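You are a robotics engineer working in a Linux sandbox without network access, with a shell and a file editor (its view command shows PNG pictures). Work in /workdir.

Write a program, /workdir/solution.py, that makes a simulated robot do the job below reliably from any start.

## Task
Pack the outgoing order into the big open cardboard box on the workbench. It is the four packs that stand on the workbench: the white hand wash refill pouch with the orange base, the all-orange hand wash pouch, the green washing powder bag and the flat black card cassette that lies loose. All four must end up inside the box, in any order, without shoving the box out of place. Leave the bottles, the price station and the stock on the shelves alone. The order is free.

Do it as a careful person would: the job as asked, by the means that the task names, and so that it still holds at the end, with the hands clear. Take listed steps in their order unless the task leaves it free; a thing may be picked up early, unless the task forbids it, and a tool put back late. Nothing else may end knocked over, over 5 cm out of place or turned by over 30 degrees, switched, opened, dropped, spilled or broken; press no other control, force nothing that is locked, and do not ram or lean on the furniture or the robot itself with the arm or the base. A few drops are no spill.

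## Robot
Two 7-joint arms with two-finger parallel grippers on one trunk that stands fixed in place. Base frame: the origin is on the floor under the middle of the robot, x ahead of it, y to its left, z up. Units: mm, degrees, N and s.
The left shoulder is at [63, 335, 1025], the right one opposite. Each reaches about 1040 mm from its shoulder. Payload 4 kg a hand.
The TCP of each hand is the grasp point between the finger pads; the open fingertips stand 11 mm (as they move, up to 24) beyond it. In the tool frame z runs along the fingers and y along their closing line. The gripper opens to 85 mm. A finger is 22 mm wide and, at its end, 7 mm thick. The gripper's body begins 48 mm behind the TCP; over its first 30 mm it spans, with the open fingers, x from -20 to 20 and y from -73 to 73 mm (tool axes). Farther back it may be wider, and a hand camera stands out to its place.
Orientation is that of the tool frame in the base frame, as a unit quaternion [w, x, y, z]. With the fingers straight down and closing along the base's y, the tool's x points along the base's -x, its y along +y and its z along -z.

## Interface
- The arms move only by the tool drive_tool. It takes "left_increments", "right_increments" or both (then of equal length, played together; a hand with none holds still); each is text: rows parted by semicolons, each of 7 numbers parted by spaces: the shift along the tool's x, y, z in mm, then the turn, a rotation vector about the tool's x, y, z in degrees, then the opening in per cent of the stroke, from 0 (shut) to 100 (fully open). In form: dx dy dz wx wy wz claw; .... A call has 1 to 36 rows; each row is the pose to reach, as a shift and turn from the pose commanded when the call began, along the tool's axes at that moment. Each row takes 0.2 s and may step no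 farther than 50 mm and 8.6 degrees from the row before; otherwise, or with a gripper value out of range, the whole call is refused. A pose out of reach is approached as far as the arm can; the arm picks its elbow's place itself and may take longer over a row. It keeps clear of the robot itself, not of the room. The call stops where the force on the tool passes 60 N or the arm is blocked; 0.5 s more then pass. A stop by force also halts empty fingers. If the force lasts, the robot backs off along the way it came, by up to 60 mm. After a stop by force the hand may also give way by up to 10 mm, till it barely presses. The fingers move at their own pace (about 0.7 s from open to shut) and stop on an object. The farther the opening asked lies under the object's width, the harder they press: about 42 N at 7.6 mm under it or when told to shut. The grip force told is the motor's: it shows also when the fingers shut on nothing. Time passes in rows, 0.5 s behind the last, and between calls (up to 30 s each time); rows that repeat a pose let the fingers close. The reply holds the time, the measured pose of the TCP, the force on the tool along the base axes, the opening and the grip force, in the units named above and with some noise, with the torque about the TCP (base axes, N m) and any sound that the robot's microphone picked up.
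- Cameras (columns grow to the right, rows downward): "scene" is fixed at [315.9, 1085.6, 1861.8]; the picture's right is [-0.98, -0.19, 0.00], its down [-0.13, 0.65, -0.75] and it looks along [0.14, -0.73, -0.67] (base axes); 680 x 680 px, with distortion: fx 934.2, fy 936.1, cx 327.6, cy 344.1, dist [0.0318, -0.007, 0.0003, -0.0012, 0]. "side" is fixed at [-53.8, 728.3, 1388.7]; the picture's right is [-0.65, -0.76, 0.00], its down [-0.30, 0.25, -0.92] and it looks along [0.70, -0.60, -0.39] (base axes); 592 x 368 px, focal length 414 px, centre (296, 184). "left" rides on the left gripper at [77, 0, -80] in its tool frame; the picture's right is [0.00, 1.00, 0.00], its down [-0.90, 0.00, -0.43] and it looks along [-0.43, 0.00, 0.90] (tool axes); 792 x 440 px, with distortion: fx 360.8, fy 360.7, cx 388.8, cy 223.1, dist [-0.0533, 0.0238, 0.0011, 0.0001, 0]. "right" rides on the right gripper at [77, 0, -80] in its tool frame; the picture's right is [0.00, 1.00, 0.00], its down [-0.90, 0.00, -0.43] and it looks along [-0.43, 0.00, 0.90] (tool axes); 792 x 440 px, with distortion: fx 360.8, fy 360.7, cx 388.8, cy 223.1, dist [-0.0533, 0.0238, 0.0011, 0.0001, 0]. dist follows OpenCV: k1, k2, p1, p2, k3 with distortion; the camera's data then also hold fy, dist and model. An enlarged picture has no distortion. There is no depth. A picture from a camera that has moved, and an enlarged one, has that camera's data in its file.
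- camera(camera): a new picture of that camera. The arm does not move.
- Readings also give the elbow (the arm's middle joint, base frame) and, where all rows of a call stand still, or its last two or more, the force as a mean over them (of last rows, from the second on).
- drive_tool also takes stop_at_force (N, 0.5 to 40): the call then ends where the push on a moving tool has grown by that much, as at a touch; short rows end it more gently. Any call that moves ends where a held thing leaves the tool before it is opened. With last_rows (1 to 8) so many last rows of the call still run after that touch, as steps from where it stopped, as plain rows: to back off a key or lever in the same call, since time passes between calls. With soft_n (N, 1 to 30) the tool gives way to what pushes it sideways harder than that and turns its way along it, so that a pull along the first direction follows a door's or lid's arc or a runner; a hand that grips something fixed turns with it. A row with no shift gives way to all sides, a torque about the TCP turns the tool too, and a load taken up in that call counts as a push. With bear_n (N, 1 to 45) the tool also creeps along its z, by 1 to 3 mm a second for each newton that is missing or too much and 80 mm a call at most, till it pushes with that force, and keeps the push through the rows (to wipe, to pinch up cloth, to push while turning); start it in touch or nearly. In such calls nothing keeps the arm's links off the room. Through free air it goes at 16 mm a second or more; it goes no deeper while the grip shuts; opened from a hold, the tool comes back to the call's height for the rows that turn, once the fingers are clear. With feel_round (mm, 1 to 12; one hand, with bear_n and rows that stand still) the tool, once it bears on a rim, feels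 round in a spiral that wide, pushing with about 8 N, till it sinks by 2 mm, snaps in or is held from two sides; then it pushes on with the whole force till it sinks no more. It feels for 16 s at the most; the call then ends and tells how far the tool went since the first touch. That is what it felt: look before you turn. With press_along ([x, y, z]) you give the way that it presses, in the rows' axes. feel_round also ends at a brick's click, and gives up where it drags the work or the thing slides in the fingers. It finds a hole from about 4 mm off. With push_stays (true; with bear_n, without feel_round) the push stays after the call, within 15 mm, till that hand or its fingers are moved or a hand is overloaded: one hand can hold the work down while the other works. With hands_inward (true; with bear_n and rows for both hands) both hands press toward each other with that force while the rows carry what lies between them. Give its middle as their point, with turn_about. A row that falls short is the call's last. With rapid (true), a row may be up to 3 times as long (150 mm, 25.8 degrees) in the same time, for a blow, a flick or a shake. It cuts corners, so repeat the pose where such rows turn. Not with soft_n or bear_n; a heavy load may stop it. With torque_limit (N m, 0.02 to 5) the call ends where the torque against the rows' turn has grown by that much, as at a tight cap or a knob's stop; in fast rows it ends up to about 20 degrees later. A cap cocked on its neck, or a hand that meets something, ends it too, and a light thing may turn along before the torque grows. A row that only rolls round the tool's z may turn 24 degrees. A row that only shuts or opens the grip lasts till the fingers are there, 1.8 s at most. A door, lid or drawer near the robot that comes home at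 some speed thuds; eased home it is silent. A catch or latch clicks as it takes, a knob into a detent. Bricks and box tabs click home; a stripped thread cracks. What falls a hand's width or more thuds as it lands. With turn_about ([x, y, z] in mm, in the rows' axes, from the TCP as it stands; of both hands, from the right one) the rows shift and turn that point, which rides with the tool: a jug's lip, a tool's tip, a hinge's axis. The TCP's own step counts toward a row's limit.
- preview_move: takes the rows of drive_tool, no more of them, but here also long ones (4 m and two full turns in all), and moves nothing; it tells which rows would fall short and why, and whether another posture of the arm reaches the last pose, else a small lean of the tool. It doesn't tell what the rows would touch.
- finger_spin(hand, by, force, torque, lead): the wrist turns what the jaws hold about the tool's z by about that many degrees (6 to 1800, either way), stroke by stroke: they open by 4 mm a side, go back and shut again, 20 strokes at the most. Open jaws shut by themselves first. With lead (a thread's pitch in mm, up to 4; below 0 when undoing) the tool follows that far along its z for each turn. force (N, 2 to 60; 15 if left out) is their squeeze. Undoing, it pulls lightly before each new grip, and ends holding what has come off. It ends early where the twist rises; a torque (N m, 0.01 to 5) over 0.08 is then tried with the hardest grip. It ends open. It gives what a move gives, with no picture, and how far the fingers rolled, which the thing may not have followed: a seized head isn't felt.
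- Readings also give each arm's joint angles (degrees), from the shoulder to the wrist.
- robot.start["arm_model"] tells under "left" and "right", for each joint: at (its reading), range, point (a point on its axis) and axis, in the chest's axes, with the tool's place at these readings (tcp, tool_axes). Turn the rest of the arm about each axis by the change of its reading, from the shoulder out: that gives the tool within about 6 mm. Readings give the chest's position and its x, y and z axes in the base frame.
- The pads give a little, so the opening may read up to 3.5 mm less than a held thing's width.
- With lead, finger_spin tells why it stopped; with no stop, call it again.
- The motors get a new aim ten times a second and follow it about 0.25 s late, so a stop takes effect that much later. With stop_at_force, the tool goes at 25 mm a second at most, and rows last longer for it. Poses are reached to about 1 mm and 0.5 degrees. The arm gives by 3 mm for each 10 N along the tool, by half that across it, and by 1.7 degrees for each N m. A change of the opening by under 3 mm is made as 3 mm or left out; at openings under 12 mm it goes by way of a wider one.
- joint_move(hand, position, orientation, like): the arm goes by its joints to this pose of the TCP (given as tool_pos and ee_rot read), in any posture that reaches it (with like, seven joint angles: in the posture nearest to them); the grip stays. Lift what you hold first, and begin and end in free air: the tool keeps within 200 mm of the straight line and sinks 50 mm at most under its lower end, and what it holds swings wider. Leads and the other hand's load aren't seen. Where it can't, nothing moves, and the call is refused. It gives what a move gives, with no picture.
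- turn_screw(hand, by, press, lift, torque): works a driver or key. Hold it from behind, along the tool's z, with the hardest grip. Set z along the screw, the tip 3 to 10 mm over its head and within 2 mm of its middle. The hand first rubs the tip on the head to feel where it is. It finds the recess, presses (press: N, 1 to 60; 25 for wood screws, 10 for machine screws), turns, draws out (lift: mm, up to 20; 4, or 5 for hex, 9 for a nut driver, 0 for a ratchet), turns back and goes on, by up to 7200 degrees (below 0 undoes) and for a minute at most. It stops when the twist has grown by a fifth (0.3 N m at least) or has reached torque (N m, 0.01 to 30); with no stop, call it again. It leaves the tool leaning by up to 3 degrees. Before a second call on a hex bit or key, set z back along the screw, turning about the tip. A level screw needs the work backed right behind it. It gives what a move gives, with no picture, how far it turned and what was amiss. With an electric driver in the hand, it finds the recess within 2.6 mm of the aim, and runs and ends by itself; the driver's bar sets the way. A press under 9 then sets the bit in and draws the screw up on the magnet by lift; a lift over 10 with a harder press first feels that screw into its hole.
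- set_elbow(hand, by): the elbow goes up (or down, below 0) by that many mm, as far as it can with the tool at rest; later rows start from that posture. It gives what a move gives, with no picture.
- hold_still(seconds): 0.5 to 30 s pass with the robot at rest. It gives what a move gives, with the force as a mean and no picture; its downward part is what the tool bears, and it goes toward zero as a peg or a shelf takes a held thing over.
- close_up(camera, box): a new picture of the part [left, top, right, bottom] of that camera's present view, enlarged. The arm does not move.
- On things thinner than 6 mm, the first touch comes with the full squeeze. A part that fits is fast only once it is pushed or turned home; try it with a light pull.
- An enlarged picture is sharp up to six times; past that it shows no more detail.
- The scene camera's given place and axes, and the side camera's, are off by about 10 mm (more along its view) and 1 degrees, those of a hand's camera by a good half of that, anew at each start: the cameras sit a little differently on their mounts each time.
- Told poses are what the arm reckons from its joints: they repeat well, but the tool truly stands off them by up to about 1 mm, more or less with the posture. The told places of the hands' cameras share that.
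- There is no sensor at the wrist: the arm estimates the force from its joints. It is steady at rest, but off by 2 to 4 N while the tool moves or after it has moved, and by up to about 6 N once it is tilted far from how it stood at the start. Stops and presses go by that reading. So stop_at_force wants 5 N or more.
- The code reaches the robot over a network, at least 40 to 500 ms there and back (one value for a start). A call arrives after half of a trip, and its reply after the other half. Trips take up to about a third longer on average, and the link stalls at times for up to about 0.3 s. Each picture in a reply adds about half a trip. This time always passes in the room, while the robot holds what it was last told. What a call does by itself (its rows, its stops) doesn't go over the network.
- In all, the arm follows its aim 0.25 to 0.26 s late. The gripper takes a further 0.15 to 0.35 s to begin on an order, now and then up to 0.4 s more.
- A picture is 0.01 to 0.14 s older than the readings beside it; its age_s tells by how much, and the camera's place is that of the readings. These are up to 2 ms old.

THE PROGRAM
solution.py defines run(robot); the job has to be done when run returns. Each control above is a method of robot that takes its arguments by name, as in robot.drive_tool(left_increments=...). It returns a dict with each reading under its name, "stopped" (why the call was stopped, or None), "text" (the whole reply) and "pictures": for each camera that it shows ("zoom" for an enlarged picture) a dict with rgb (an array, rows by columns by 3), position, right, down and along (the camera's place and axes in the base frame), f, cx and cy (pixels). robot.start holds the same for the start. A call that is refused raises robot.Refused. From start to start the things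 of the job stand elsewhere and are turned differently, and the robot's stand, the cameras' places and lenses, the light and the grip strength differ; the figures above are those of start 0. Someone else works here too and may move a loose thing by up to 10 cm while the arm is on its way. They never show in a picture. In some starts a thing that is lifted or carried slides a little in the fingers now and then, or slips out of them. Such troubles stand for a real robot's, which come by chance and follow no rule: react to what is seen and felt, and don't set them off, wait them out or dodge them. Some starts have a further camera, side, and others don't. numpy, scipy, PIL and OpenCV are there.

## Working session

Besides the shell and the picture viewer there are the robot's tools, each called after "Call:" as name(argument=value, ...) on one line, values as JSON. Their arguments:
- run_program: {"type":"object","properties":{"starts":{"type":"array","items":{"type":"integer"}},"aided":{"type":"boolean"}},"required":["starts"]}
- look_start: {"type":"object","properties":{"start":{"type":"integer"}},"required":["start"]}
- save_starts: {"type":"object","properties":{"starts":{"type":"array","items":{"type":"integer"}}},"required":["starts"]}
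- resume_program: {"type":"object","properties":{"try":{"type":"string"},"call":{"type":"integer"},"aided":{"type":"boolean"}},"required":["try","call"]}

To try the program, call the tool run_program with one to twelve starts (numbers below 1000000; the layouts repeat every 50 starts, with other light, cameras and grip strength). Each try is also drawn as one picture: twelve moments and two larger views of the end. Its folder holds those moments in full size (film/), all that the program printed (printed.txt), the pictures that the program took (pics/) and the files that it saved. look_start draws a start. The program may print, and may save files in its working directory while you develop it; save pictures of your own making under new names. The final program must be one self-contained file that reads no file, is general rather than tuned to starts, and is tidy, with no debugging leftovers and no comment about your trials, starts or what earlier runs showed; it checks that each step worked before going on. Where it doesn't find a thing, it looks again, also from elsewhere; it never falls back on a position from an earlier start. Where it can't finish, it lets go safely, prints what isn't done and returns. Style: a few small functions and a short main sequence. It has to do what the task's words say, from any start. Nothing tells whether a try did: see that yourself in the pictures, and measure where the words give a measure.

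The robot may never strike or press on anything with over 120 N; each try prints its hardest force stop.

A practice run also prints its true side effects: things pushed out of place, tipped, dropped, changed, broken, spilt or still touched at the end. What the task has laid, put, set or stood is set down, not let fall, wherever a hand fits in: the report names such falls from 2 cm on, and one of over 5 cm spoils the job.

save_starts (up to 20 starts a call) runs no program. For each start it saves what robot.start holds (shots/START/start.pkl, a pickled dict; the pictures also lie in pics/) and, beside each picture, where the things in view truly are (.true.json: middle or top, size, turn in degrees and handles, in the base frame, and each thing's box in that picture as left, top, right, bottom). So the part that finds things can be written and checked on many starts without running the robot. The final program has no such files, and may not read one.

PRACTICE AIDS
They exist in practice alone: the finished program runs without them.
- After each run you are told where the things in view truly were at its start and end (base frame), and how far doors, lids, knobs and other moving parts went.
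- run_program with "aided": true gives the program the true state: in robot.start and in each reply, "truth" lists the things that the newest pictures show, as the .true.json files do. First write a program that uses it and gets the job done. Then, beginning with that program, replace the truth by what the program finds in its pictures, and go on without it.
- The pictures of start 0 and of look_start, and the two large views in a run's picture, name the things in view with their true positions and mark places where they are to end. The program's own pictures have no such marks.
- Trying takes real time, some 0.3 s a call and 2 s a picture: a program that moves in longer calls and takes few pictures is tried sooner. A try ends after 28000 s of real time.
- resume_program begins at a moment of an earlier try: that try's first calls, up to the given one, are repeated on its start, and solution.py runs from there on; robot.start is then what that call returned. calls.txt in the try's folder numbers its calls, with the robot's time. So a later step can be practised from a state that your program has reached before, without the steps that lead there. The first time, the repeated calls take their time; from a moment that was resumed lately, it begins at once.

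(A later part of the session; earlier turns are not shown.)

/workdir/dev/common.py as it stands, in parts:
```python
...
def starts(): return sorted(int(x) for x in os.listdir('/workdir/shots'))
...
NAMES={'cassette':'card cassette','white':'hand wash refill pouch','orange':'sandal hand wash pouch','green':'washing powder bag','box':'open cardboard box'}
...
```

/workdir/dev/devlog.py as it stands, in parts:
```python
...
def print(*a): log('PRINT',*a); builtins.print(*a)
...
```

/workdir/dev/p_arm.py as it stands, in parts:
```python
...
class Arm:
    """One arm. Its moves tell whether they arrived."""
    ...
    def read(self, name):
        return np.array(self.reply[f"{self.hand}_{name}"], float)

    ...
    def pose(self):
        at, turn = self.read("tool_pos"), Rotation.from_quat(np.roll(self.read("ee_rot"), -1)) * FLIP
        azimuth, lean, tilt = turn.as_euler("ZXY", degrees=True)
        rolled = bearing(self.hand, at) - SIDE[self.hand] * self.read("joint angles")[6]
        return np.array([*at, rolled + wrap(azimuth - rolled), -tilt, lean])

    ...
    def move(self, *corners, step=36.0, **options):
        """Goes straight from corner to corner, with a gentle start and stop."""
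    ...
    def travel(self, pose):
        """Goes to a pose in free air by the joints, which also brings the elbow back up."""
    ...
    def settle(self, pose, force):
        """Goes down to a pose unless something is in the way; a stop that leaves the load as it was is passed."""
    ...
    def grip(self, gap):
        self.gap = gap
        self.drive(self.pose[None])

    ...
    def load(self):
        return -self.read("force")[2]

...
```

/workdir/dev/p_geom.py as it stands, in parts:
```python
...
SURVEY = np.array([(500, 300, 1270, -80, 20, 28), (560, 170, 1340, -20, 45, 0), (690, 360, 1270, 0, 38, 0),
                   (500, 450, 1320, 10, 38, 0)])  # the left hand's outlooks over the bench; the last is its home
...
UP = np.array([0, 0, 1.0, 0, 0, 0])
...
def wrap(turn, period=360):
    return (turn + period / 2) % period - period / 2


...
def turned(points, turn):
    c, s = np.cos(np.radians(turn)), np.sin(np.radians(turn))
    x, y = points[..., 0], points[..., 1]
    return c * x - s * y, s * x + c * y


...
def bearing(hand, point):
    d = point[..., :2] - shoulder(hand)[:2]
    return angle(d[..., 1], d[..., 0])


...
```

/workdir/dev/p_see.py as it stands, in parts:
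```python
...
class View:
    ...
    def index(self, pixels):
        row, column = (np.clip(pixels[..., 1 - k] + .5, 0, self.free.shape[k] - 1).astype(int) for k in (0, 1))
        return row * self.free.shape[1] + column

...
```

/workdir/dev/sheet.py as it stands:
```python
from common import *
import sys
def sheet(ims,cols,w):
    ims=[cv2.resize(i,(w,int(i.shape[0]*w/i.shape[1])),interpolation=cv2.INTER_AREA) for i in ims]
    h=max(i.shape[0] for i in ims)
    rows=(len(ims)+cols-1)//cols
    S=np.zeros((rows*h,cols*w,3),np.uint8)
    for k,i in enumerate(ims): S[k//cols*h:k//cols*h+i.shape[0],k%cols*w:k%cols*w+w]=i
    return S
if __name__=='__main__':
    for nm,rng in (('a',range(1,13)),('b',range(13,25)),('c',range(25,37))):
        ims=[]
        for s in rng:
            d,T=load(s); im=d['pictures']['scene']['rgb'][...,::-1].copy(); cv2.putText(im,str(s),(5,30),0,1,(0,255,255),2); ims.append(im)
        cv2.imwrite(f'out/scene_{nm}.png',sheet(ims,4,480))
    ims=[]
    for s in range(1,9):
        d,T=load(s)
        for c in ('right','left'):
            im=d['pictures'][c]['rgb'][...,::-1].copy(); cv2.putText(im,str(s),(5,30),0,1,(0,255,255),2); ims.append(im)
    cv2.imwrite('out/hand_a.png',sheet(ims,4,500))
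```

Call:
run_program(starts=[300,301,302,303,304,305,306])

```text
start 300: the program ran to its end; ended at 396 s after 144 calls; force stops 0; side effects: washing powder bag was let fall 4 cm into its place; picture: runs/086_start300/film.png
truly, at the start (base frame, mm): card cassette middle [554.0, 319.0, 775.0], turned -165.0 degrees; open cardboard box middle [716.0, 21.0, 880.0], turned 78.0 degrees; sandal hand wash pouch middle [514.0, -435.0, 872.0], turned -136.0 degrees; washing powder bag middle [611.0, 484.0, 870.0], turned 58.0 degrees; hand wash refill pouch middle [768.0, -329.0, 872.0], turned -101.0 degrees
truly, at the end (base frame, mm): card cassette middle [777.0, 99.0, 781.0], turned -166.0 degrees; open cardboard box middle [716.0, 21.0, 880.0], turned 78.0 degrees; sandal hand wash pouch middle [639.0, -27.0, 878.0]; washing powder bag middle [762.0, 105.0, 827.0]; hand wash refill pouch middle [728.0, -63.0, 877.0]
truly, parts that move: price station power key slides from 0 (shut) to 2 (open) mm: -0 at the start, -0 to -0 on the way, -0 at the end; price station lid turns from 0 (shut) to 92 (open) degrees: -0 at the start, -0 to -0 on the way, -0 at the end; price station print key slides from 0 (shut) to 2 (open) mm: -0 at the start, -0 to -0 on the way, -0 at the end

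start 301: the program ran to its end; ended at 370 s after 145 calls; force stops 0; side effects: none; picture: runs/086_start301/film.png
truly, at the start (base frame, mm): card cassette middle [690.0, 471.0, 775.0], turned -26.0 degrees; open cardboard box middle [589.0, -45.0, 880.0], turned 9.0 degrees; sandal hand wash pouch middle [534.0, -511.0, 872.0], turned -104.0 degrees; washing powder bag middle [600.0, 228.0, 870.0], turned -170.0 degrees; hand wash refill pouch middle [780.0, -440.0, 872.0], turned -4.0 degrees
truly, at the end (base frame, mm): card cassette middle [680.0, 8.0, 781.0], turned 17.0 degrees; open cardboard box middle [590.0, -45.0, 880.0], turned 9.0 degrees; sandal hand wash pouch middle [466.0, -25.0, 878.0]; washing powder bag middle [575.0, -31.0, 875.0]; hand wash refill pouch middle [501.0, -133.0, 877.0]
truly, parts that move: price station power key slides from 0 (shut) to 2 (open) mm: -0 at the start, -0 to -0 on the way, -0 at the end; price station lid turns from 0 (shut) to 92 (open) degrees: -0 at the start, -0 to -0 on the way, -0 at the end; price station print key slides from 0 (shut) to 2 (open) mm: -0 at the start, -0 to -0 on the way, -0 at the end

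start 302: the program ran to its end; ended at 466 s after 187 calls; force stops 0; side effects: none; picture: runs/086_start302/film.png
truly, at the start (base frame, mm): card cassette middle [599.0, 353.0, 775.0], turned -78.0 degrees; open cardboard box middle [764.0, 55.0, 880.0], turned 12.0 degrees; sandal hand wash pouch middle [770.0, -408.0, 872.0], turned -76.0 degrees; washing powder bag middle [802.0, 382.0, 870.0], turned -2.0 degrees; hand wash refill pouch middle [591.0, -489.0, 872.0], turned -149.0 degrees
truly, at the end (base frame, mm): card cassette middle [855.0, 30.0, 781.0], turned -12.0 degrees; open cardboard box middle [764.0, 55.0, 880.0], turned 12.0 degrees; sandal hand wash pouch middle [707.0, -4.0, 877.0]; washing powder bag middle [770.0, 126.0, 875.0]; hand wash refill pouch middle [649.0, 91.0, 877.0]
truly, parts that move: price station power key slides from 0 (shut) to 2 (open) mm: -0 at the start, -0 to -0 on the way, -0 at the end; left workbench drawer slides from 0 (shut) to 475 (open) mm: 0 at the start, 0 to 0 on the way, 0 at the end; middle workbench drawer slides from 0 (shut) to 475 (open) mm: 0 at the start, 0 to 0 on the way, 0 at the end; price station lid turns from 0 (shut) to 92 (open) degrees: -0 at the start, -0 to -0 on the way, -0 at the end; price station print key slides from 0 (shut) to 2 (open) mm: -0 at the start, -0 to -0 on the way, -0 at the end; right workbench drawer slides from 0 (shut) to 475 (open) mm: 0 at the start, 0 to 0 on the way, 0 at the end
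The white pack was set down in the box, but could not be made out there.

start 303: the program ran to its end; ended at 365 s after 144 calls; force stops 0; side effects: none; picture: runs/086_start303/film.png
truly, at the start (base frame, mm): card cassette middle [435.0, 428.0, 775.0], turned 97.0 degrees; open cardboard box middle [506.0, 86.0, 880.0], turned 80.0 degrees; sandal hand wash pouch middle [418.0, -382.0, 872.0], turned -173.0 degrees; washing powder bag middle [626.0, 483.0, 870.0], turned 80.0 degrees; hand wash refill pouch middle [724.0, -340.0, 872.0], turned 143.0 degrees
truly, at the end (base frame, mm): card cassette middle [561.0, 169.0, 781.0], turned -154.0 degrees; open cardboard box middle [506.0, 86.0, 880.0], turned 80.0 degrees; sandal hand wash pouch middle [438.0, -20.0, 878.0]; washing powder bag middle [453.0, 109.0, 875.0]; hand wash refill pouch middle [556.0, 5.0, 877.0]
truly, parts that move: price station power key slides from 0 (shut) to 2 (open) mm: -0 at the start, -0 to -0 on the way, -0 at the end; left workbench drawer slides from 0 (shut) to 475 (open) mm: 0 at the start, 0 to 0 on the way, 0 at the end; price station lid turns from 0 (shut) to 92 (open) degrees: -0 at the start, -0 to -0 on the way, -0 at the end; price station print key slides from 0 (shut) to 2 (open) mm: -0 at the start, -0 to -0 on the way, -0 at the end

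start 304: the program ran to its end; ended at 490 s after 201 calls; force stops 0; side effects: none; picture: runs/086_start304/film.png
truly, at the start (base frame, mm): card cassette middle [522.0, 434.0, 775.0], turned 174.0 degrees; open cardboard box middle [580.0, 140.0, 880.0], turned 179.0 degrees; sandal hand wash pouch middle [449.0, -298.0, 872.0], turned -117.0 degrees; washing powder bag middle [721.0, 436.0, 870.0], turned 180.0 degrees; hand wash refill pouch middle [522.0, -492.0, 872.0], turned -79.0 degrees
truly, at the end (base frame, mm): card cassette middle [665.0, 166.0, 781.0], turned 142.0 degrees; open cardboard box middle [580.0, 140.0, 880.0], turned 179.0 degrees; sandal hand wash pouch middle [478.0, 94.0, 878.0]; washing powder bag middle [614.0, 85.0, 875.0]; hand wash refill pouch middle [500.0, 205.0, 877.0]
truly, parts that move: price station power key slides from 0 (shut) to 2 (open) mm: -0 at the start, -0 to -0 on the way, -0 at the end; left workbench drawer slides from 0 (shut) to 475 (open) mm: 0 at the start, 0 to 0 on the way, 0 at the end; price station lid turns from 0 (shut) to 92 (open) degrees: -0 at the start, -0 to -0 on the way, -0 at the end; middle workbench drawer slides from 0 (shut) to 475 (open) mm: 0 at the start, 0 to 0 on the way, 0 at the end; price station print key slides from 0 (shut) to 2 (open) mm: -0 at the start, -0 to -0 on the way, -0 at the end; right workbench drawer slides from 0 (shut) to 475 (open) mm: 0 at the start, 0 to 0 on the way, 0 at the end

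start 305: the program ran to its end; ended at 468 s after 181 calls; force stops 0; side effects: none; picture: runs/086_start305/film.png
truly, at the start (base frame, mm): card cassette middle [446.0, 403.0, 775.0], turned 54.0 degrees; open cardboard box middle [810.0, 41.0, 880.0], turned 145.0 degrees; sandal hand wash pouch middle [481.0, -309.0, 872.0], turned 143.0 degrees; washing powder bag middle [620.0, 498.0, 870.0], turned 95.0 degrees; hand wash refill pouch middle [751.0, -395.0, 872.0], turned 75.0 degrees
truly, at the end (base frame, mm): card cassette middle [849.0, 60.0, 781.0], turned 6.0 degrees; open cardboard box middle [810.0, 42.0, 880.0], turned 145.0 degrees; sandal hand wash pouch middle [691.0, 59.0, 877.0]; washing powder bag middle [764.0, 152.0, 875.0]; hand wash refill pouch middle [817.0, -39.0, 877.0]
truly, parts that move: price station power key slides from 0 (shut) to 2 (open) mm: -0 at the start, -0 to -0 on the way, -0 at the end; price station lid turns from 0 (shut) to 92 (open) degrees: -0 at the start, -0 to -0 on the way, -0 at the end; price station print key slides from 0 (shut) to 2 (open) mm: -0 at the start, -0 to -0 on the way, -0 at the end

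start 306: the program ran to its end; ended at 353 s after 151 calls; force stops 0; side effects: none; picture: runs/086_start306/film.png
truly, at the start (base frame, mm): card cassette middle [456.0, 290.0, 775.0], turned -36.0 degrees; open cardboard box middle [785.0, 60.0, 880.0], turned -114.0 degrees; sandal hand wash pouch middle [426.0, -189.0, 872.0], turned 136.0 degrees; washing powder bag middle [669.0, 506.0, 870.0], turned 159.0 degrees; hand wash refill pouch middle [731.0, -352.0, 872.0], turned 57.0 degrees
truly, at the end (base frame, mm): card cassette middle [790.0, 155.0, 781.0], turned 4.0 degrees; open cardboard box middle [785.0, 60.0, 880.0], turned -114.0 degrees; sandal hand wash pouch middle [769.0, 51.0, 878.0]; washing powder bag middle [688.0, -16.0, 875.0]; hand wash refill pouch middle [813.0, -35.0, 877.0]
truly, parts that move: price station power key slides from 0 (shut) to 2 (open) mm: -0 at the start, -0 to -0 on the way, -0 at the end; left workbench drawer slides from 0 (shut) to 475 (open) mm: 0 at the start, 0 to 0 on the way, 0 at the end; middle workbench drawer slides from 0 (shut) to 475 (open) mm: 0 at the start, 0 to 0 on the way, 0 at the end; price station lid turns from 0 (shut) to 92 (open) degrees: -0 at the start, -0 to -0 on the way, -0 at the end; price station print key slides from 0 (shut) to 2 (open) mm: -0 at the start, -0 to -0 on the way, -0 at the end; right workbench drawer slides from 0 (shut) to 475 (open) mm: 0 at the start, 0 to 0 on the way, 0 at the end
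```

```bash
cd /workdir/dev; tail -30 ../runs/086_start300/calls.txt | cut -c1-110; ls ../runs/086_start300/pics | tail -8
```

```text
115 316.4 s camera
116 320.9 s joint_move
117 329.6 s drive_tool
118 330.0 s camera
119 335.2 s drive_tool
120 337.9 s drive_tool
121 342.0 s drive_tool
122 347.9 s drive_tool
123 351.8 s drive_tool
124 354.9 s drive_tool
125 356.7 s drive_tool
126 358.9 s drive_tool
127 360.6 s drive_tool
128 362.1 s hold_still
129 364.1 s drive_tool
130 365.7 s hold_still
131 367.4 s drive_tool
132 369.0 s hold_still
133 370.8 s drive_tool
134 372.3 s hold_still
135 374.2 s drive_tool
136 375.9 s hold_still
137 378.6 s drive_tool
138 379.9 s drive_tool
139 381.4 s drive_tool
140 385.5 s joint_move
141 386.0 s camera
142 389.1 s joint_move
143 389.6 s camera
144 395.4 s joint_move
143_left.json
143_left.png
146_left.json
146_left.png
172_left.json
172_left.png
174_left.json
174_left.png
```

View /workdir/runs/086_start300/film.png

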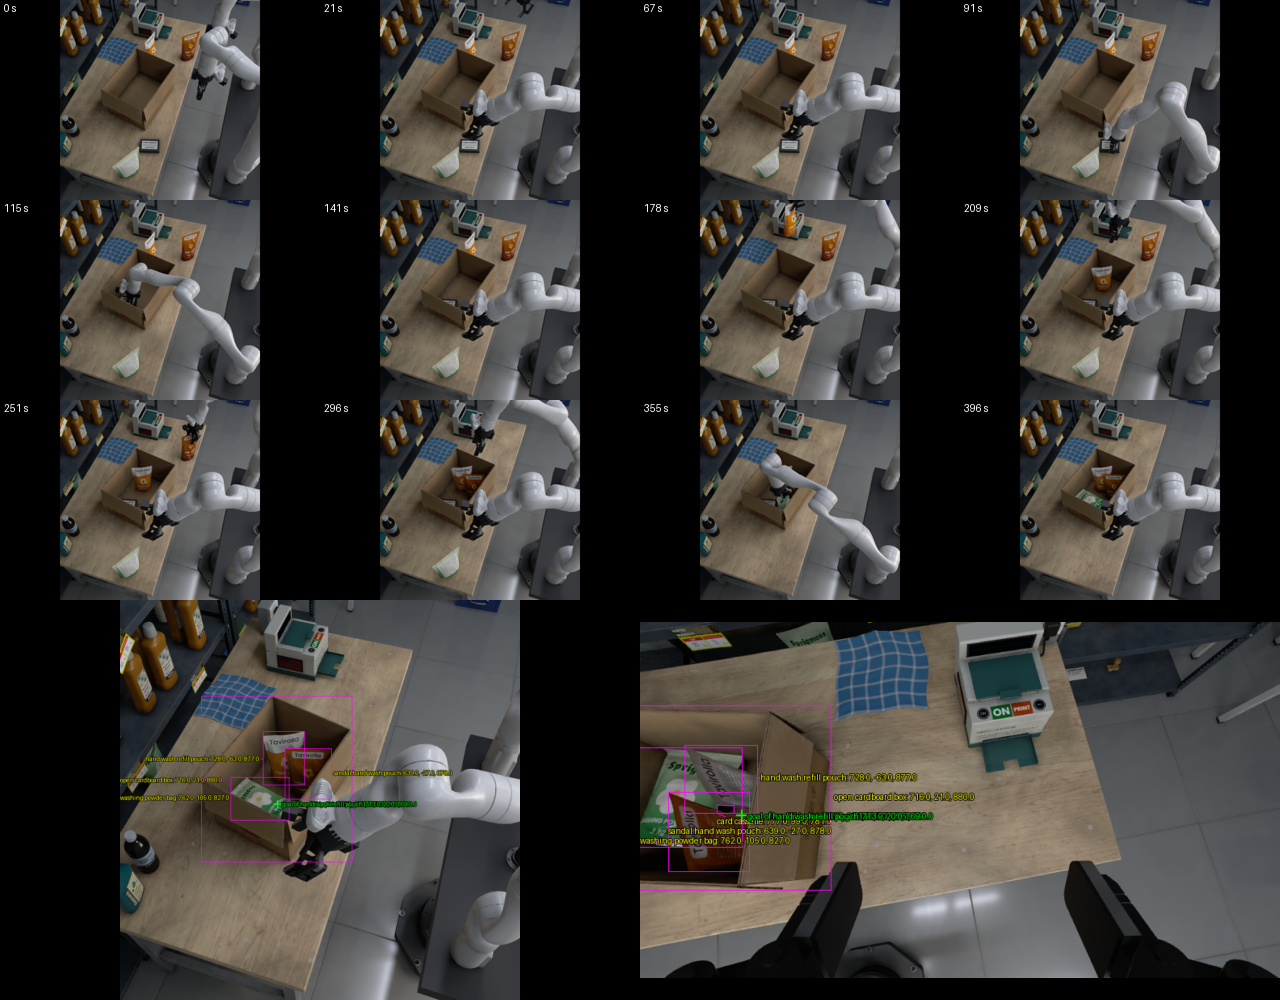

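```bash
cd /workdir/dev; cat > x13.py <<'E'

np.set_printoptions(precision=1, suppress=True, linewidth=200)
def show(a,tag,cam=None):
    r=a.robot.camera(camera=cam or a.hand); t=[t for t in r['truth'] if 'powder' in t['name']]
    cv2.imwrite(f'x_{tag}.png',r['pictures'][cam or a.hand]['rgb'][...,::-1])
    x=''
    if t:
        c=np.array(t[0]['centre']); p=a.pose
        x=f"uvz={np.r_[turned(c[:2]-p[:2],-p[3]),c[2]].round()} top={[np.r_[turned(np.array(k[:2])-p[:2],-p[3]),k[2]].round().astype(int).tolist() for k in t[0].get('corners',[])]}"
    print(tag,f"t={a.reply['time_s']:.0f}",a.pose,'F',a.read('force'),'w',a.read('width'),x,(a.reply.get('stopped') or '')[:50])
def run(robot):
    a=Arm(robot,'left'); show(a,'0')
E
cat p_geom.py p_see.py p_plan.py p_arm.py x13.py > ../solution.py
```

```text
(no output)
```

Call:
resume_program(try="086_start300", call=123, aided=true)

```text
start 300: the program ran to its end; ended at 353 s after 1 calls; force stops 0; side effects: powder is still touched; picture: runs/087_start300/film.png
truly, at the start (base frame, mm): card cassette middle [554.0, 319.0, 775.0], turned -165.0 degrees; open cardboard box middle [716.0, 21.0, 880.0], turned 78.0 degrees; sandal hand wash pouch middle [514.0, -435.0, 872.0], turned -136.0 degrees; washing powder bag middle [611.0, 484.0, 870.0], turned 58.0 degrees; hand wash refill pouch middle [768.0, -329.0, 872.0], turned -101.0 degrees
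truly, at the end (base frame, mm): card cassette middle [776.0, 100.0, 781.0], turned -167.0 degrees; open cardboard box middle [716.0, 21.0, 880.0], turned 78.0 degrees; sandal hand wash pouch middle [639.0, -27.0, 878.0]; washing powder bag middle [656.0, 111.0, 909.0]; hand wash refill pouch middle [728.0, -63.0, 877.0]; bottle cap middle [1020.0, 370.0, 942.0], turned -110.0 degrees
truly, parts that move: price station power key slides from 0 (shut) to 2 (open) mm: -0 at the start, -0 to -0 on the way, -0 at the end; left workbench drawer slides from 0 (shut) to 475 (open) mm: 0 at the start, 0 to 0 on the way, 0 at the end; middle workbench drawer slides from 0 (shut) to 475 (open) mm: 0 at the start, 0 to 0 on the way, 0 at the end; price station lid turns from 0 (shut) to 92 (open) degrees: -0 at the start, -0 to -0 on the way, -0 at the end; price station print key slides from 0 (shut) to 2 (open) mm: -0 at the start, -0 to -0 on the way, -0 at the end; right workbench drawer slides from 0 (shut) to 475 (open) mm: 0 at the start, 0 to 0 on the way, 0 at the end
0 t=352 [664.2 102.2 982.5 -84.8   7.6  -5.8] F [  1.2   2.7 -10. ] w 4.8 uvz=[-10.  -7. 909.] top=[[86, 8, 1002], [-67, 13, 1016], [-96, -23, 815], [87, 5, 1002]]
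```

Call:
resume_program(try="086_start300", call=125, aided=true)

```text
start 300: the program ran to its end; ended at 358 s after 1 calls; force stops 0; side effects: powder is still touched; picture: runs/088_start300/film.png
truly, at the start (base frame, mm): card cassette middle [554.0, 319.0, 775.0], turned -165.0 degrees; open cardboard box middle [716.0, 21.0, 880.0], turned 78.0 degrees; sandal hand wash pouch middle [514.0, -435.0, 872.0], turned -136.0 degrees; washing powder bag middle [611.0, 484.0, 870.0], turned 58.0 degrees; hand wash refill pouch middle [768.0, -329.0, 872.0], turned -101.0 degrees
truly, at the end (base frame, mm): card cassette middle [776.0, 100.0, 781.0], turned -167.0 degrees; open cardboard box middle [716.0, 21.0, 880.0], turned 78.0 degrees; sandal hand wash pouch middle [639.0, -27.0, 878.0]; washing powder bag middle [655.0, 114.0, 877.0]; hand wash refill pouch middle [728.0, -63.0, 877.0]; bottle cap middle [1020.0, 370.0, 942.0], turned -110.0 degrees
0 t=357 [663.9 103.6 947.3 -85.1   7.4  -6.2] F [ 1.   3.1 -2.1] w 4.8 uvz=[-11.  -8. 877.] top=[[-57, 20, 850], [-100, -25, 786], [21, -45, 781], [87, 10, 967]] stopped in row 5 (left hand): the force on the too
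```

Call:
resume_program(try="086_start300", call=126, aided=true)

```text
start 300: the program ran to its end; ended at 360 s after 1 calls; force stops 0; side effects: powder is still touched; picture: runs/089_start300/film.png
truly, at the start (base frame, mm): card cassette middle [554.0, 319.0, 775.0], turned -165.0 degrees; open cardboard box middle [716.0, 21.0, 880.0], turned 78.0 degrees; sandal hand wash pouch middle [514.0, -435.0, 872.0], turned -136.0 degrees; washing powder bag middle [611.0, 484.0, 870.0], turned 58.0 degrees; hand wash refill pouch middle [768.0, -329.0, 872.0], turned -101.0 degrees
truly, at the end (base frame, mm): card cassette middle [776.0, 100.0, 781.0], turned -167.0 degrees; open cardboard box middle [716.0, 21.0, 880.0], turned 78.0 degrees; sandal hand wash pouch middle [639.0, -27.0, 878.0]; washing powder bag middle [655.0, 132.0, 876.0]; hand wash refill pouch middle [728.0, -63.0, 877.0]; bottle cap middle [1020.0, 370.0, 942.0], turned -110.0 degrees
0 t=359 [664.1 103.6 947.  -85.2   7.6  -5.8] F [0.9 0.8 0.3] w 54.9 uvz=[-30. -12. 876.] top=[[56, 1, 979], [-103, 9, 988], [-105, -25, 771], [16, -49, 768]]
```

```bash
cd /workdir/dev; python - <<'E'
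s=open('x13.py').read()
s=s[:s.index('def run')]+'''def run(robot):
    a=Arm(robot,'left'); b=Arm(robot,'right'); a.gap=55
    show(a,'1'); here=a.pose
    for h in range(15,100,15):
        a.move(here+h*UP,step=8); show(a,f'mv{h}'); a.reply=robot.hold_still(seconds=.6); show(a,f'up{h}')
'''
open('x14.py','w').write(s)
E
cat p_geom.py p_see.py p_plan.py p_arm.py x14.py > ../solution.py
```

```text
(no output)
```

Call:
resume_program(try="086_start300", call=126, aided=true)

```text
start 300: the program ran to its end; ended at 388 s after 25 calls; force stops 0; side effects: powder was dropped, not set down; washing powder bag was let fall 5 cm into its place; picture: runs/090_start300/film.png
truly, at the start (base frame, mm): card cassette middle [554.0, 319.0, 775.0], turned -165.0 degrees; open cardboard box middle [716.0, 21.0, 880.0], turned 78.0 degrees; sandal hand wash pouch middle [514.0, -435.0, 872.0], turned -136.0 degrees; washing powder bag middle [611.0, 484.0, 870.0], turned 58.0 degrees; hand wash refill pouch middle [768.0, -329.0, 872.0], turned -101.0 degrees
truly, at the end (base frame, mm): card cassette middle [776.0, 99.0, 781.0], turned -167.0 degrees; open cardboard box middle [716.0, 21.0, 880.0], turned 78.0 degrees; sandal hand wash pouch middle [639.0, -27.0, 878.0]; washing powder bag middle [762.0, 105.0, 827.0]; hand wash refill pouch middle [728.0, -63.0, 877.0]
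1 t=359 [664.1 103.6 947.  -85.2   7.6  -5.8] F [0.9 0.8 0.3] w 54.9 uvz=[-30. -12. 876.] top=[[56, 1, 979], [-103, 9, 988], [-105, -25, 771], [16, -49, 768]] 
mv15 t=361 [663.9 102.9 959.5 -85.1   7.7  -6.3] F [ 0.4  2.3 -2.8] w 55.2 uvz=[-29.   3. 877.] top=[[-94, 41, 989], [-110, -24, 780], [9, -53, 774], [64, 23, 974]] 
up15 t=364 [664.  103.  959.5 -85.1   7.7  -6.3] F [ 0.6  2.3 -3.1] w 55.2 uvz=[-30.   4. 877.] top=[[-92, 49, 989], [-113, -19, 782], [3, -57, 776], [64, 19, 973]] 
mv30 t=366 [664.3 103.7 977.3 -85.2   7.7  -5.9] F [ 1.9  0.  -3.5] w 55.2 uvz=[-30.   4. 877.] top=[[-89, 53, 989], [-115, -14, 782], [-1, -60, 777], [64, 14, 973]] 
up30 t=368 [664.1 103.3 977.1 -85.2   7.7  -5.9] F [ 1.6  0.  -3.9] w 55.2 uvz=[-31.   5. 877.] top=[[-88, 57, 988], [-117, -10, 782], [-5, -62, 777], [63, 12, 973]] 
mv45 t=371 [664.1 103.1 991.8 -85.3   7.6  -5.9] F [ 2.3  0.  -3.4] w 55.2 uvz=[-31.   7. 877.] top=[[-88, 58, 974], [-117, -10, 784], [-7, -62, 779], [62, 10, 974]] 
up45 t=373 [664.2 103.3 991.8 -85.2   7.7  -5.9] F [ 2.4 -0.1 -3.3] w 55.2 uvz=[-32.   7. 878.] top=[[-88, 58, 974], [-117, -11, 785], [-8, -62, 779], [62, 10, 973]] 
mv60 t=376 [ 663.1  103.6 1007.8  -85.2    7.2   -5.7] F [-0.6  0.4 -0.8] w 54.9 uvz=[  5.  95. 827.] top=[[-32, 220, 834], [-95, 18, 850], [31, -29, 833], [116, 169, 801]] 
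up60 t=378 [ 663.2  103.7 1007.7  -85.2    7.2   -5.7] F [-0.4  0.4 -0.9] w 54.9 uvz=[  7.  99. 827.] top=[[-32, 220, 833], [-91, 21, 851], [36, -25, 834], [117, 174, 800]] 
mv75 t=380 [ 664.7  103.8 1021.3  -85.2    7.2   -5.7] F [ 0.3 -0.1 -0.8] w 54.9 uvz=[  7.  97. 827.] top=[[-32, 219, 833], [-91, 19, 851], [36, -27, 834], [117, 172, 800]] 
up75 t=382 [ 664.6  103.7 1021.8  -85.2    7.2   -5.7] F [ 0.3  0.  -0.8] w 54.9 uvz=[  7.  97. 827.] top=[[-32, 219, 833], [-91, 19, 851], [36, -27, 834], [117, 172, 800]] 
mv90 t=385 [ 664.   103.8 1037.1  -85.2    7.4   -6. ] F [-0.6  1.4 -1.3] w 54.9 uvz=[  7.  98. 827.] top=[[-32, 219, 833], [-91, 20, 851], [36, -26, 834], [117, 173, 800]] 
up90 t=387 [ 664.   103.8 1037.1  -85.2    7.4   -6. ] F [-0.4  1.3 -0.7] w 54.9 uvz=[  7.  98. 827.] top=[[-32, 219, 833], [-91, 20, 851], [36, -26, 834], [117, 173, 800]]
```

```bash
cd /workdir/dev; python - <<'E'
import cv2,numpy as np
from sheet import sheet
f=['088_start300/x_0','090_start300/x_1','090_start300/x_up15','090_start300/x_up30','090_start300/x_up45','090_start300/x_up60']
ims=[cv2.convertScaleAbs(cv2.imread(f'../runs/{t}.png')[60:,170:610],alpha=1.8) for t in f]
cv2.imwrite('out/m.png',sheet(ims,3,440))
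E
```

```text
(no output)
```

View /workdir/dev/out/m.png

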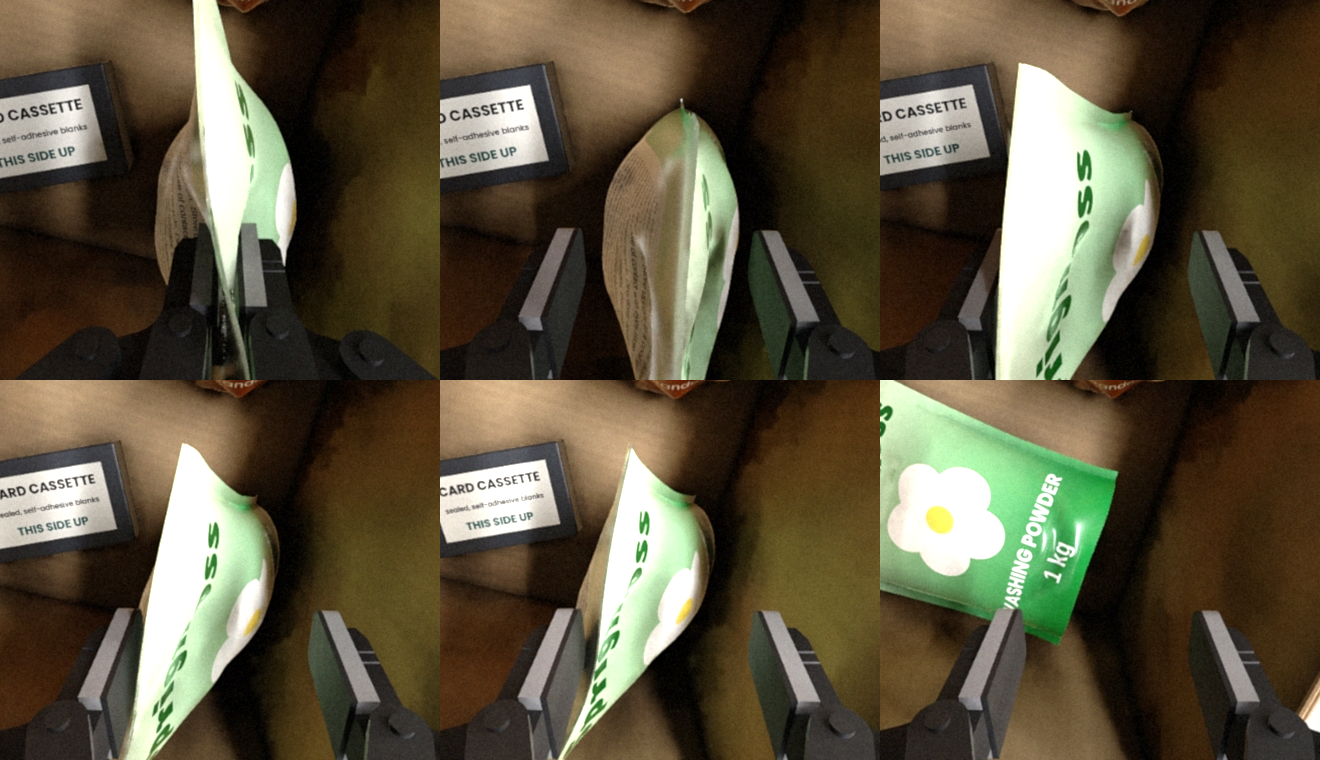

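```bash
cd /workdir/dev; cat > x15.py <<'E'

np.set_printoptions(precision=1, suppress=True, linewidth=200)
def log(*a):
    with open('log.txt','a') as f: print(*a,file=f)
def bag(a):
    return [t for t in a.reply['truth'] if 'powder' in t['name']][0]
def seam(a):
    t=bag(a); p=a.pose; c=np.array([np.r_[turned(np.array(k[:2])-p[:2],-p[3]),k[2]] for k in t['corners']])
    top=c[c[:,2]>930]
    if len(top)<1: return np.array([np.nan,np.nan,t['centre'][2]])
    return np.r_[(top[top[:,0].argmin(),:2]+top[top[:,0].argmax(),:2])/2,t['centre'][2]]
def wait(a,s): a.reply=a.robot.hold_still(seconds=s)
def direct(a): a.grip(55)
def staged(a):
    a.grip(18); wait(a,1.5); a.grip(35); wait(a,.5); a.grip(55)
def pressed(a):
    a.move(a.pose-14*UP,step=5); a.grip(55)
PROCS=[direct,staged,pressed]
def run(robot):
    a=Arm(robot,'left'); rng=np.random.default_rng(int(robot.start['left_tool_pos'][0]*10))
    a.travel(SURVEY[-1]); a.reply=robot.camera(camera='left'); t=bag(a); c=np.array(t['centre']); out=bearing('left',c)
    home=np.r_[c[:2],936,out+wrap(t['yaw']-out,180),18,0]
    a.travel(home+150*UP); a.gap=55; a.move(home,step=10); a.reply=robot.camera(camera='left'); a.grip(55)
    for k in range(36):
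        proc=PROCS[k%len(PROCS)]; pitch=[0,-13,13][k//len(PROCS)%3]; lean=rng.uniform(-7,7)
        a.grip(0); w=a.read('width'); a.move(a.pose+120*UP,step=28); wait(a,3)
        p=home+[0,0,0,0,pitch,lean]; a.move(p+45*UP,step=20); h=a.load()
        a.settle(p-25*UP,7.9); z=a.pose[2]; s0=seam(a); proc(a); S=[seam(a)]
        for _ in range(6): wait(a,.5); S.append(seam(a))
        S=np.array(S); log(proc.__name__,pitch,round(lean),'z',round(z),'w',w,'s0',s0[:2].round(),'v',S[:,1].round(),'u',S[[0,-1],0].round(),'cz',S[-1,2])
        if S[-1,2]<850: break
        for _ in range(3):
            s=seam(a); g=home.copy(); g[:2]=a.pose[:2]+np.r_[turned(np.nan_to_num(s[:2])*[1,0],home[3])]
            if abs(s[1])<20: break
            a.grip(0); a.move(a.pose+40*UP); wait(a,1); a.settle(home-25*UP,7.9); staged(a); wait(a,1.5)
        a.move(g,step=8)
E
cat p_geom.py p_see.py p_plan.py p_arm.py x15.py > ../solution.py; python - <<'E'
from common import *
for s in starts():
    d,T=load(s); b=T[NAMES['green']]; c=np.array(b['centre'][:2]); x=np.array(T[NAMES['box']]['centre'][:2]); dd=c-[63,335]
    f=(b['yaw']-np.degrees(np.arctan2(dd[1],dd[0]))+90)%180-90
    if np.hypot(*dd)<680 and np.hypot(*(c-x))>400: print(s,c,round(f),round(np.hypot(*(c-x))))
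E
```

```text
0 [611. 484.] 43 475
3 [626. 483.] 65 415
5 [620. 498.] 79 495
6 [669. 506.] -37 461
8 [646. 460.] -80 441
11 [712. 386.] 72 409
12 [672. 420.] 79 415
16 [671. 458.] 50 402
20 [735. 421.] -27 536
22 [698. 508.] -52 508
24 [706. 439.] -51 459
31 [544. 418.] -82 528
41 [654. 440.] -70 453
46 [638. 557.] -12 424
```

Call:
run_program(starts=[20], aided=true)

```text
start 20: the program crashed; ended at 9 s after 2 calls; force stops 0; side effects: none; picture: runs/091_start20/film.png
truly, at the start (base frame, mm): card cassette middle [786.0, 282.0, 775.0], turned 179.0 degrees; open cardboard box middle [653.0, -109.0, 880.0], turned 81.0 degrees; sandal hand wash pouch middle [763.0, -459.0, 872.0], turned 77.0 degrees; washing powder bag middle [735.0, 421.0, 870.0], turned 160.0 degrees; hand wash refill pouch middle [583.0, -519.0, 872.0], turned 0.0 degrees
truly, at the end (base frame, mm): card cassette middle [786.0, 282.0, 775.0], turned 179.0 degrees; open cardboard box middle [653.0, -109.0, 880.0], turned 81.0 degrees; sandal hand wash pouch middle [763.0, -459.0, 872.0], turned 77.0 degrees; washing powder bag middle [735.0, 421.0, 870.0], turned 160.0 degrees; hand wash refill pouch middle [583.0, -519.0, 872.0], turned 0.0 degrees
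Traceback (most recent call last):
  File "solution.py", line 710, in run
    a.travel(home+150*UP); a.gap=55; a.move(home,step=10); a.reply=robot.camera(camera='left'); a.grip(55)
    ~~~~~~~~^^^^^^^^^^^^^
  File "solution.py", line 648, in travel
    self.rise()
    ~~~~~~~~~^^
  File "solution.py", line 643, in rise
    if self.pose[2] < CLEAR - 10:
       ^^^^^^^^^
  File "solution.py", line 614, in pose
    at, turn = self.read("tool_pos"), Rotation.from_quat(np.roll(self.read("ee_rot"), -1)) * FLIP
               ~~~~~~~~~^^^^^^^^^^^^
  File "solution.py", line 610, in read
    return np.array(self.reply[f"{self.hand}_{name}"], float)
                    ~~~~~~~~~~^^^^^^^^^^^^^^^^^^^^^^^
KeyError: 'left_tool_pos'
```

```bash
cd /workdir/runs; cat $(ls -d 09*_start20 | tail -1)/log.txt | sed -E 's/ +/ /g; s/\.( |\])/\1/g'
```

```text
cat: 091_start20/log.txt: No such file or directory
```

```bash
cd /workdir/dev; sed -i "s/a.reply=robot.camera(camera='left'); t=bag/robot.camera(camera='left'); wait(a,.5); t=bag/; s/a.reply=robot.camera(camera='left'); a.grip/robot.camera(camera='left'); a.grip/" x15.py; cat p_geom.py p_see.py p_plan.py p_arm.py x15.py > ../solution.py
```

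```text
(no output)
```

Call:
run_program(starts=[20], aided=true)

```text
start 20: the program ran to its end; ended at 153 s after 80 calls; force stops 0; side effects: powder was dropped, not set down; washing powder bag was let fall 8 cm into its place; picture: runs/092_start20/film.png
truly, at the start (base frame, mm): card cassette middle [786.0, 282.0, 775.0], turned 179.0 degrees; open cardboard box middle [653.0, -109.0, 880.0], turned 81.0 degrees; sandal hand wash pouch middle [763.0, -459.0, 872.0], turned 77.0 degrees; washing powder bag middle [735.0, 421.0, 870.0], turned 160.0 degrees; hand wash refill pouch middle [583.0, -519.0, 872.0], turned 0.0 degrees
truly, at the end (base frame, mm): card cassette middle [787.0, 278.0, 775.0], turned -178.0 degrees; open cardboard box middle [653.0, -109.0, 880.0], turned 81.0 degrees; sandal hand wash pouch middle [763.0, -459.0, 872.0], turned 77.0 degrees; washing powder bag middle [665.0, 287.0, 791.0]; hand wash refill pouch middle [583.0, -519.0, 872.0], turned 0.0 degrees; bottle cap middle [1009.0, 436.0, 970.0], turned -80.0 degrees; toilet cleaner bottle middle [1010.0, 430.0, 861.0], turned -80.0 degrees; bottle cap middle [1020.0, 320.0, 942.0], turned -110.0 degrees; disinfectant bottle middle [1020.0, 320.0, 853.0], turned -110.0 degrees; left workbench drawer middle [682.0, 225.0, 638.0], slid to 0.0 (shut 0.0, open 475.0)
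truly, parts that move: left workbench drawer slides from 0 (shut) to 475 (open) mm: 0 at the start, 0 to 0 on the way, 0 at the end
```

```bash
cd /workdir/runs; cat $(ls -d 09*_start20 | tail -1)/log.txt | sed -E 's/ +/ /g; s/\.( |\])/\1/g'
```

```text
direct 0 -6 z 941 w 6.8 s0 [-1 -8] v [1 3 3 3 3 3 3] u [4 4] cz 869.0
staged 0 5 z 943 w 6.8 s0 [ 1 22] v [55 55 55 54 54 54 54] u [2 3] cz 867.0
pressed 0 6 z 926 w 0.0 s0 [ -1 -33] v [-78 nan nan nan nan nan nan] u [-3 nan] cz 791.0
```

```bash
cd /workdir/dev; ls ../runs/092_start20/film ../runs/092_start20/pics | head -40; python - <<'E'
import cv2,numpy as np,glob
from sheet import sheet
f=sorted(glob.glob('../runs/092_start20/film/*'))
ims=[cv2.imread(t) for t in f[:12]]
print([i.shape for i in ims][:2])
ims=[cv2.convertScaleAbs(i[300:660,60:420],alpha=1.5) for i in ims]
cv2.imwrite('out/m.png',sheet(ims,4,330))
E
```

```text
../runs/092_start20/film:
00_0s.png
01_17s.png
02_32s.png
03_43s.png
04_57s.png
05_68s.png
06_85s.png
07_97s.png
08_109s.png
09_123s.png
10_137s.png
11_153s.png

../runs/092_start20/pics:
000_left.json
000_left.png
000_right.json
000_right.png
000_scene.json
000_scene.png
000_side.json
000_side.png
003_left.json
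003_left.png
008_left.json
008_left.png
[(400, 640, 3), (400, 640, 3)]
```

View /workdir/dev/out/m.png

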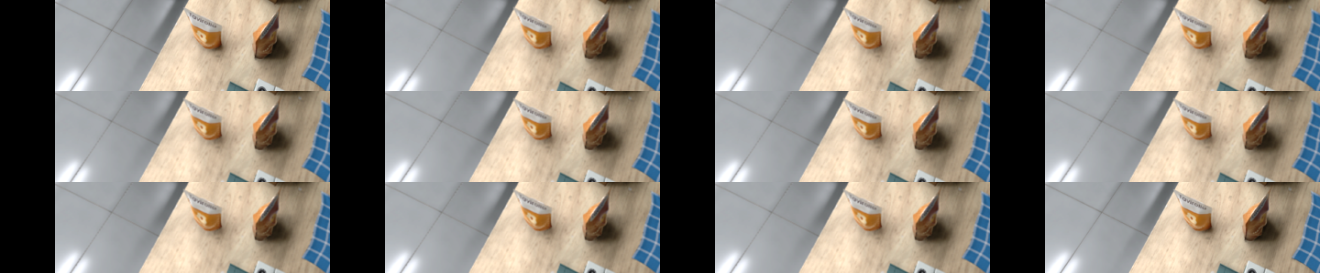

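```bash
cd /workdir/dev; python - <<'E'
s=open('x15.py').read()
s=s[:s.index('def run')]+'''def pic(a,tag):
    im=a.robot.close_up(camera='right',box=[266,90,526,440])['pictures']['zoom']['rgb']; cv2.imwrite(f'x_{tag}.png',im[...,::-1])
    log(tag,a.pose,'F',a.read('force'),'w',a.read('width'),seam(a))
def run(robot):
    a=Arm(robot,'left'); b=Arm(robot,'right')
    a.travel(SURVEY[-1]); robot.camera(camera='left'); wait(a,.5); t=bag(a); c=np.array(t['centre']); out=bearing('left',c)
    home=np.r_[c[:2],936,out+wrap(t['yaw']-out,180),18,0]
    b.travel(np.array([c[0]+15,c[1]-290,960,95,88,0.]))
    a.travel(home+150*UP); a.gap=55; a.move(home,step=10); pic(a,'00')
    for k in range(3):
        a.grip(0); pic(a,f'{k}1'); a.move(a.pose+120*UP,step=28); wait(a,3)
        p=home+[0,0,0,0,0,[0,5,-5][k]]; a.move(p+45*UP,step=20); pic(a,f'{k}2')
        a.settle(p-25*UP,7.9); pic(a,f'{k}3'); a.grip(55); pic(a,f'{k}4'); wait(a,2); pic(a,f'{k}5'); a.move(home,step=8)
'''
open('x16.py','w').write(s)
E
cat p_geom.py p_see.py p_plan.py p_arm.py x16.py > ../solution.py
```

```text
(no output)
```

Call:
run_program(starts=[5], aided=true)

```text
start 5: the program ran to its end; ended at 83 s after 47 calls; force stops 0; side effects: powder is still touched; picture: runs/093_start5/film.png
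truly, at the start (base frame, mm): card cassette middle [446.0, 403.0, 775.0], turned 53.0 degrees; open cardboard box middle [810.0, 41.0, 880.0], turned 145.0 degrees; sandal hand wash pouch middle [481.0, -309.0, 872.0], turned 143.0 degrees; washing powder bag middle [620.0, 498.0, 870.0], turned 95.0 degrees; hand wash refill pouch middle [751.0, -395.0, 872.0], turned 75.0 degrees
truly, at the end (base frame, mm): card cassette middle [446.0, 403.0, 775.0], turned 53.0 degrees; open cardboard box middle [847.0, 21.0, 880.0], turned 144.0 degrees; sandal hand wash pouch middle [481.0, -309.0, 872.0], turned 143.0 degrees; washing powder bag middle [620.0, 498.0, 869.0]; hand wash refill pouch middle [751.0, -395.0, 872.0], turned 75.0 degrees; bottle cap middle [909.0, 486.0, 970.0], turned -80.0 degrees; toilet cleaner bottle middle [910.0, 480.0, 861.0], turned -80.0 degrees; bottle cap middle [920.0, 370.0, 942.0], turned -110.0 degrees; disinfectant bottle middle [920.0, 370.0, 853.0], turned -110.0 degrees
```

```bash
cd /workdir/dev; d=$(ls -d ../runs/09*_start5 | tail -1); cat $d/log.txt | sed -E 's/ +/ /g; s/\.( |\])/\1/g'; python - $d <<'E'
import cv2,numpy as np,glob,sys
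from sheet import sheet
ims=[cv2.imread(t) for t in sorted(glob.glob(sys.argv[1]+'/x_*.png'))][:12]
cv2.imwrite('out/m.png',sheet(ims,6,240))
E
```

```text
00 [620.6 498.3 935.4 95 18.2 -0.2] F [-1 2.5 -0.1] w 55.2 [ 0.3 1.1 869 ]
01 [620.5 498.8 935.5 95.1 18 -0.2] F [ 1.2 3.9 -3.5] w 6.5 [ -0.6 2.1 869 ]
02 [619.6 498.3 980.7 95 18 -0.1] F [ 1.5 1.3 -12.1] w 4.8 [ 2.6 10.4 908 ]
03 [621.3 497.6 941.3 95 17.9 -0.1] F [ 0.9 0.5 -2.8] w 4.3 [ 3.4 11 870 ]
04 [620.4 497.3 941.7 94.9 17.7 -0.3] F [ 0.9 0.5 -1.7] w 55.6 [ -2 -14.5 869 ]
05 [620.3 497.3 941.6 94.9 17.7 -0.2] F [ 0.8 0.5 -1.7] w 55.6 [ -2.1 -15.1 869 ]
11 [620.1 498.4 934.9 95 18.3 -0.1] F [ 1.4 2.5 -0.5] w 5.2 [ -1.5 10.3 869 ]
12 [619.8 498.5 981 95.1 18.2 5 ] F [ 1.5 1.4 -11 ] w 3.6 [ 2.1 7.1 904 ]
13 [621.1 497.9 946.8 94.8 18.4 4.6] F [ 1.9 3.5 -1.2] w 1.6 [ -0.1 4.1 869 ]
14 [620.6 498 946.5 94.8 18.6 4.5] F [ 0.4 2 -1.7] w 54.8 [ 0.3 9.6 869 ]
15 [620.7 498 946.6 94.8 18.6 4.5] F [ 0.3 2.1 -1.7] w 54.8 [ 1.2 8.1 869 ]
21 [618.5 497.6 932.9 95.5 17 0.8] F [ 0.1 3.2 -0.4] w 6.0 [ 0.8 3.9 868 ]
22 [620.7 498.2 979.9 95.2 18.1 -5.2] F [ 0.5 2.7 -12.7] w 4.8 [ 86.6 10.4 910 ]
23 [621.1 497.4 948.6 95.1 17.9 -5.6] F [ 1.6 0.8 -4.8] w 1.6 [ 4.5 4.2 869 ]
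24 [620.8 497.4 947.8 95.1 17.9 -5.2] F [ 0.9 0.9 -2 ] w 54.8 [ 0.8 2.2 869 ]
25 [620.7 497.5 947.9 95.1 18 -5.2] F [ 0.8 0.9 -1.9] w 54.8 [ 0.6 1.2 869 ]
```

View /workdir/dev/out/m.png

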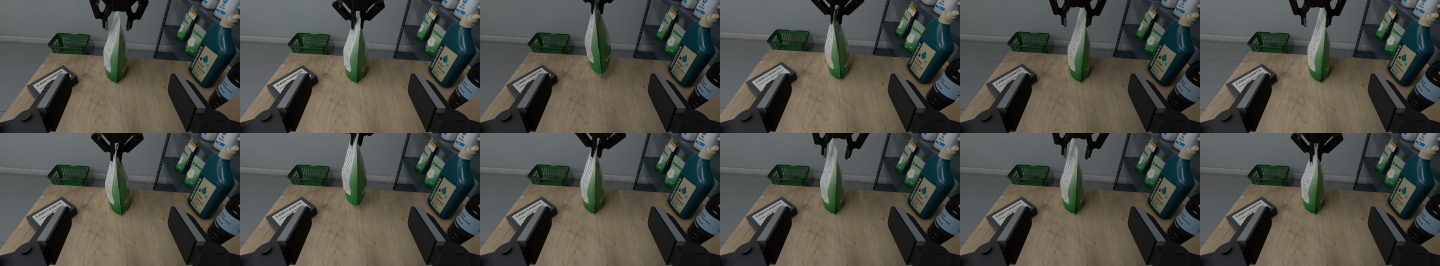

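```bash
cd /workdir/dev; python - <<'E'
import cv2,numpy as np,glob,sys
from sheet import sheet
ims=[cv2.imread(t) for t in sorted(glob.glob('../runs/093_start5/x_*.png'))][:12]
h,w=ims[0].shape[:2]
ims=[cv2.convertScaleAbs(i[:int(h*.68),int(w*.39):int(w*.61)],alpha=1.7) for i in ims]
cv2.imwrite('out/m.png',sheet(ims,6,230))
E
```

```text
(no output)
```

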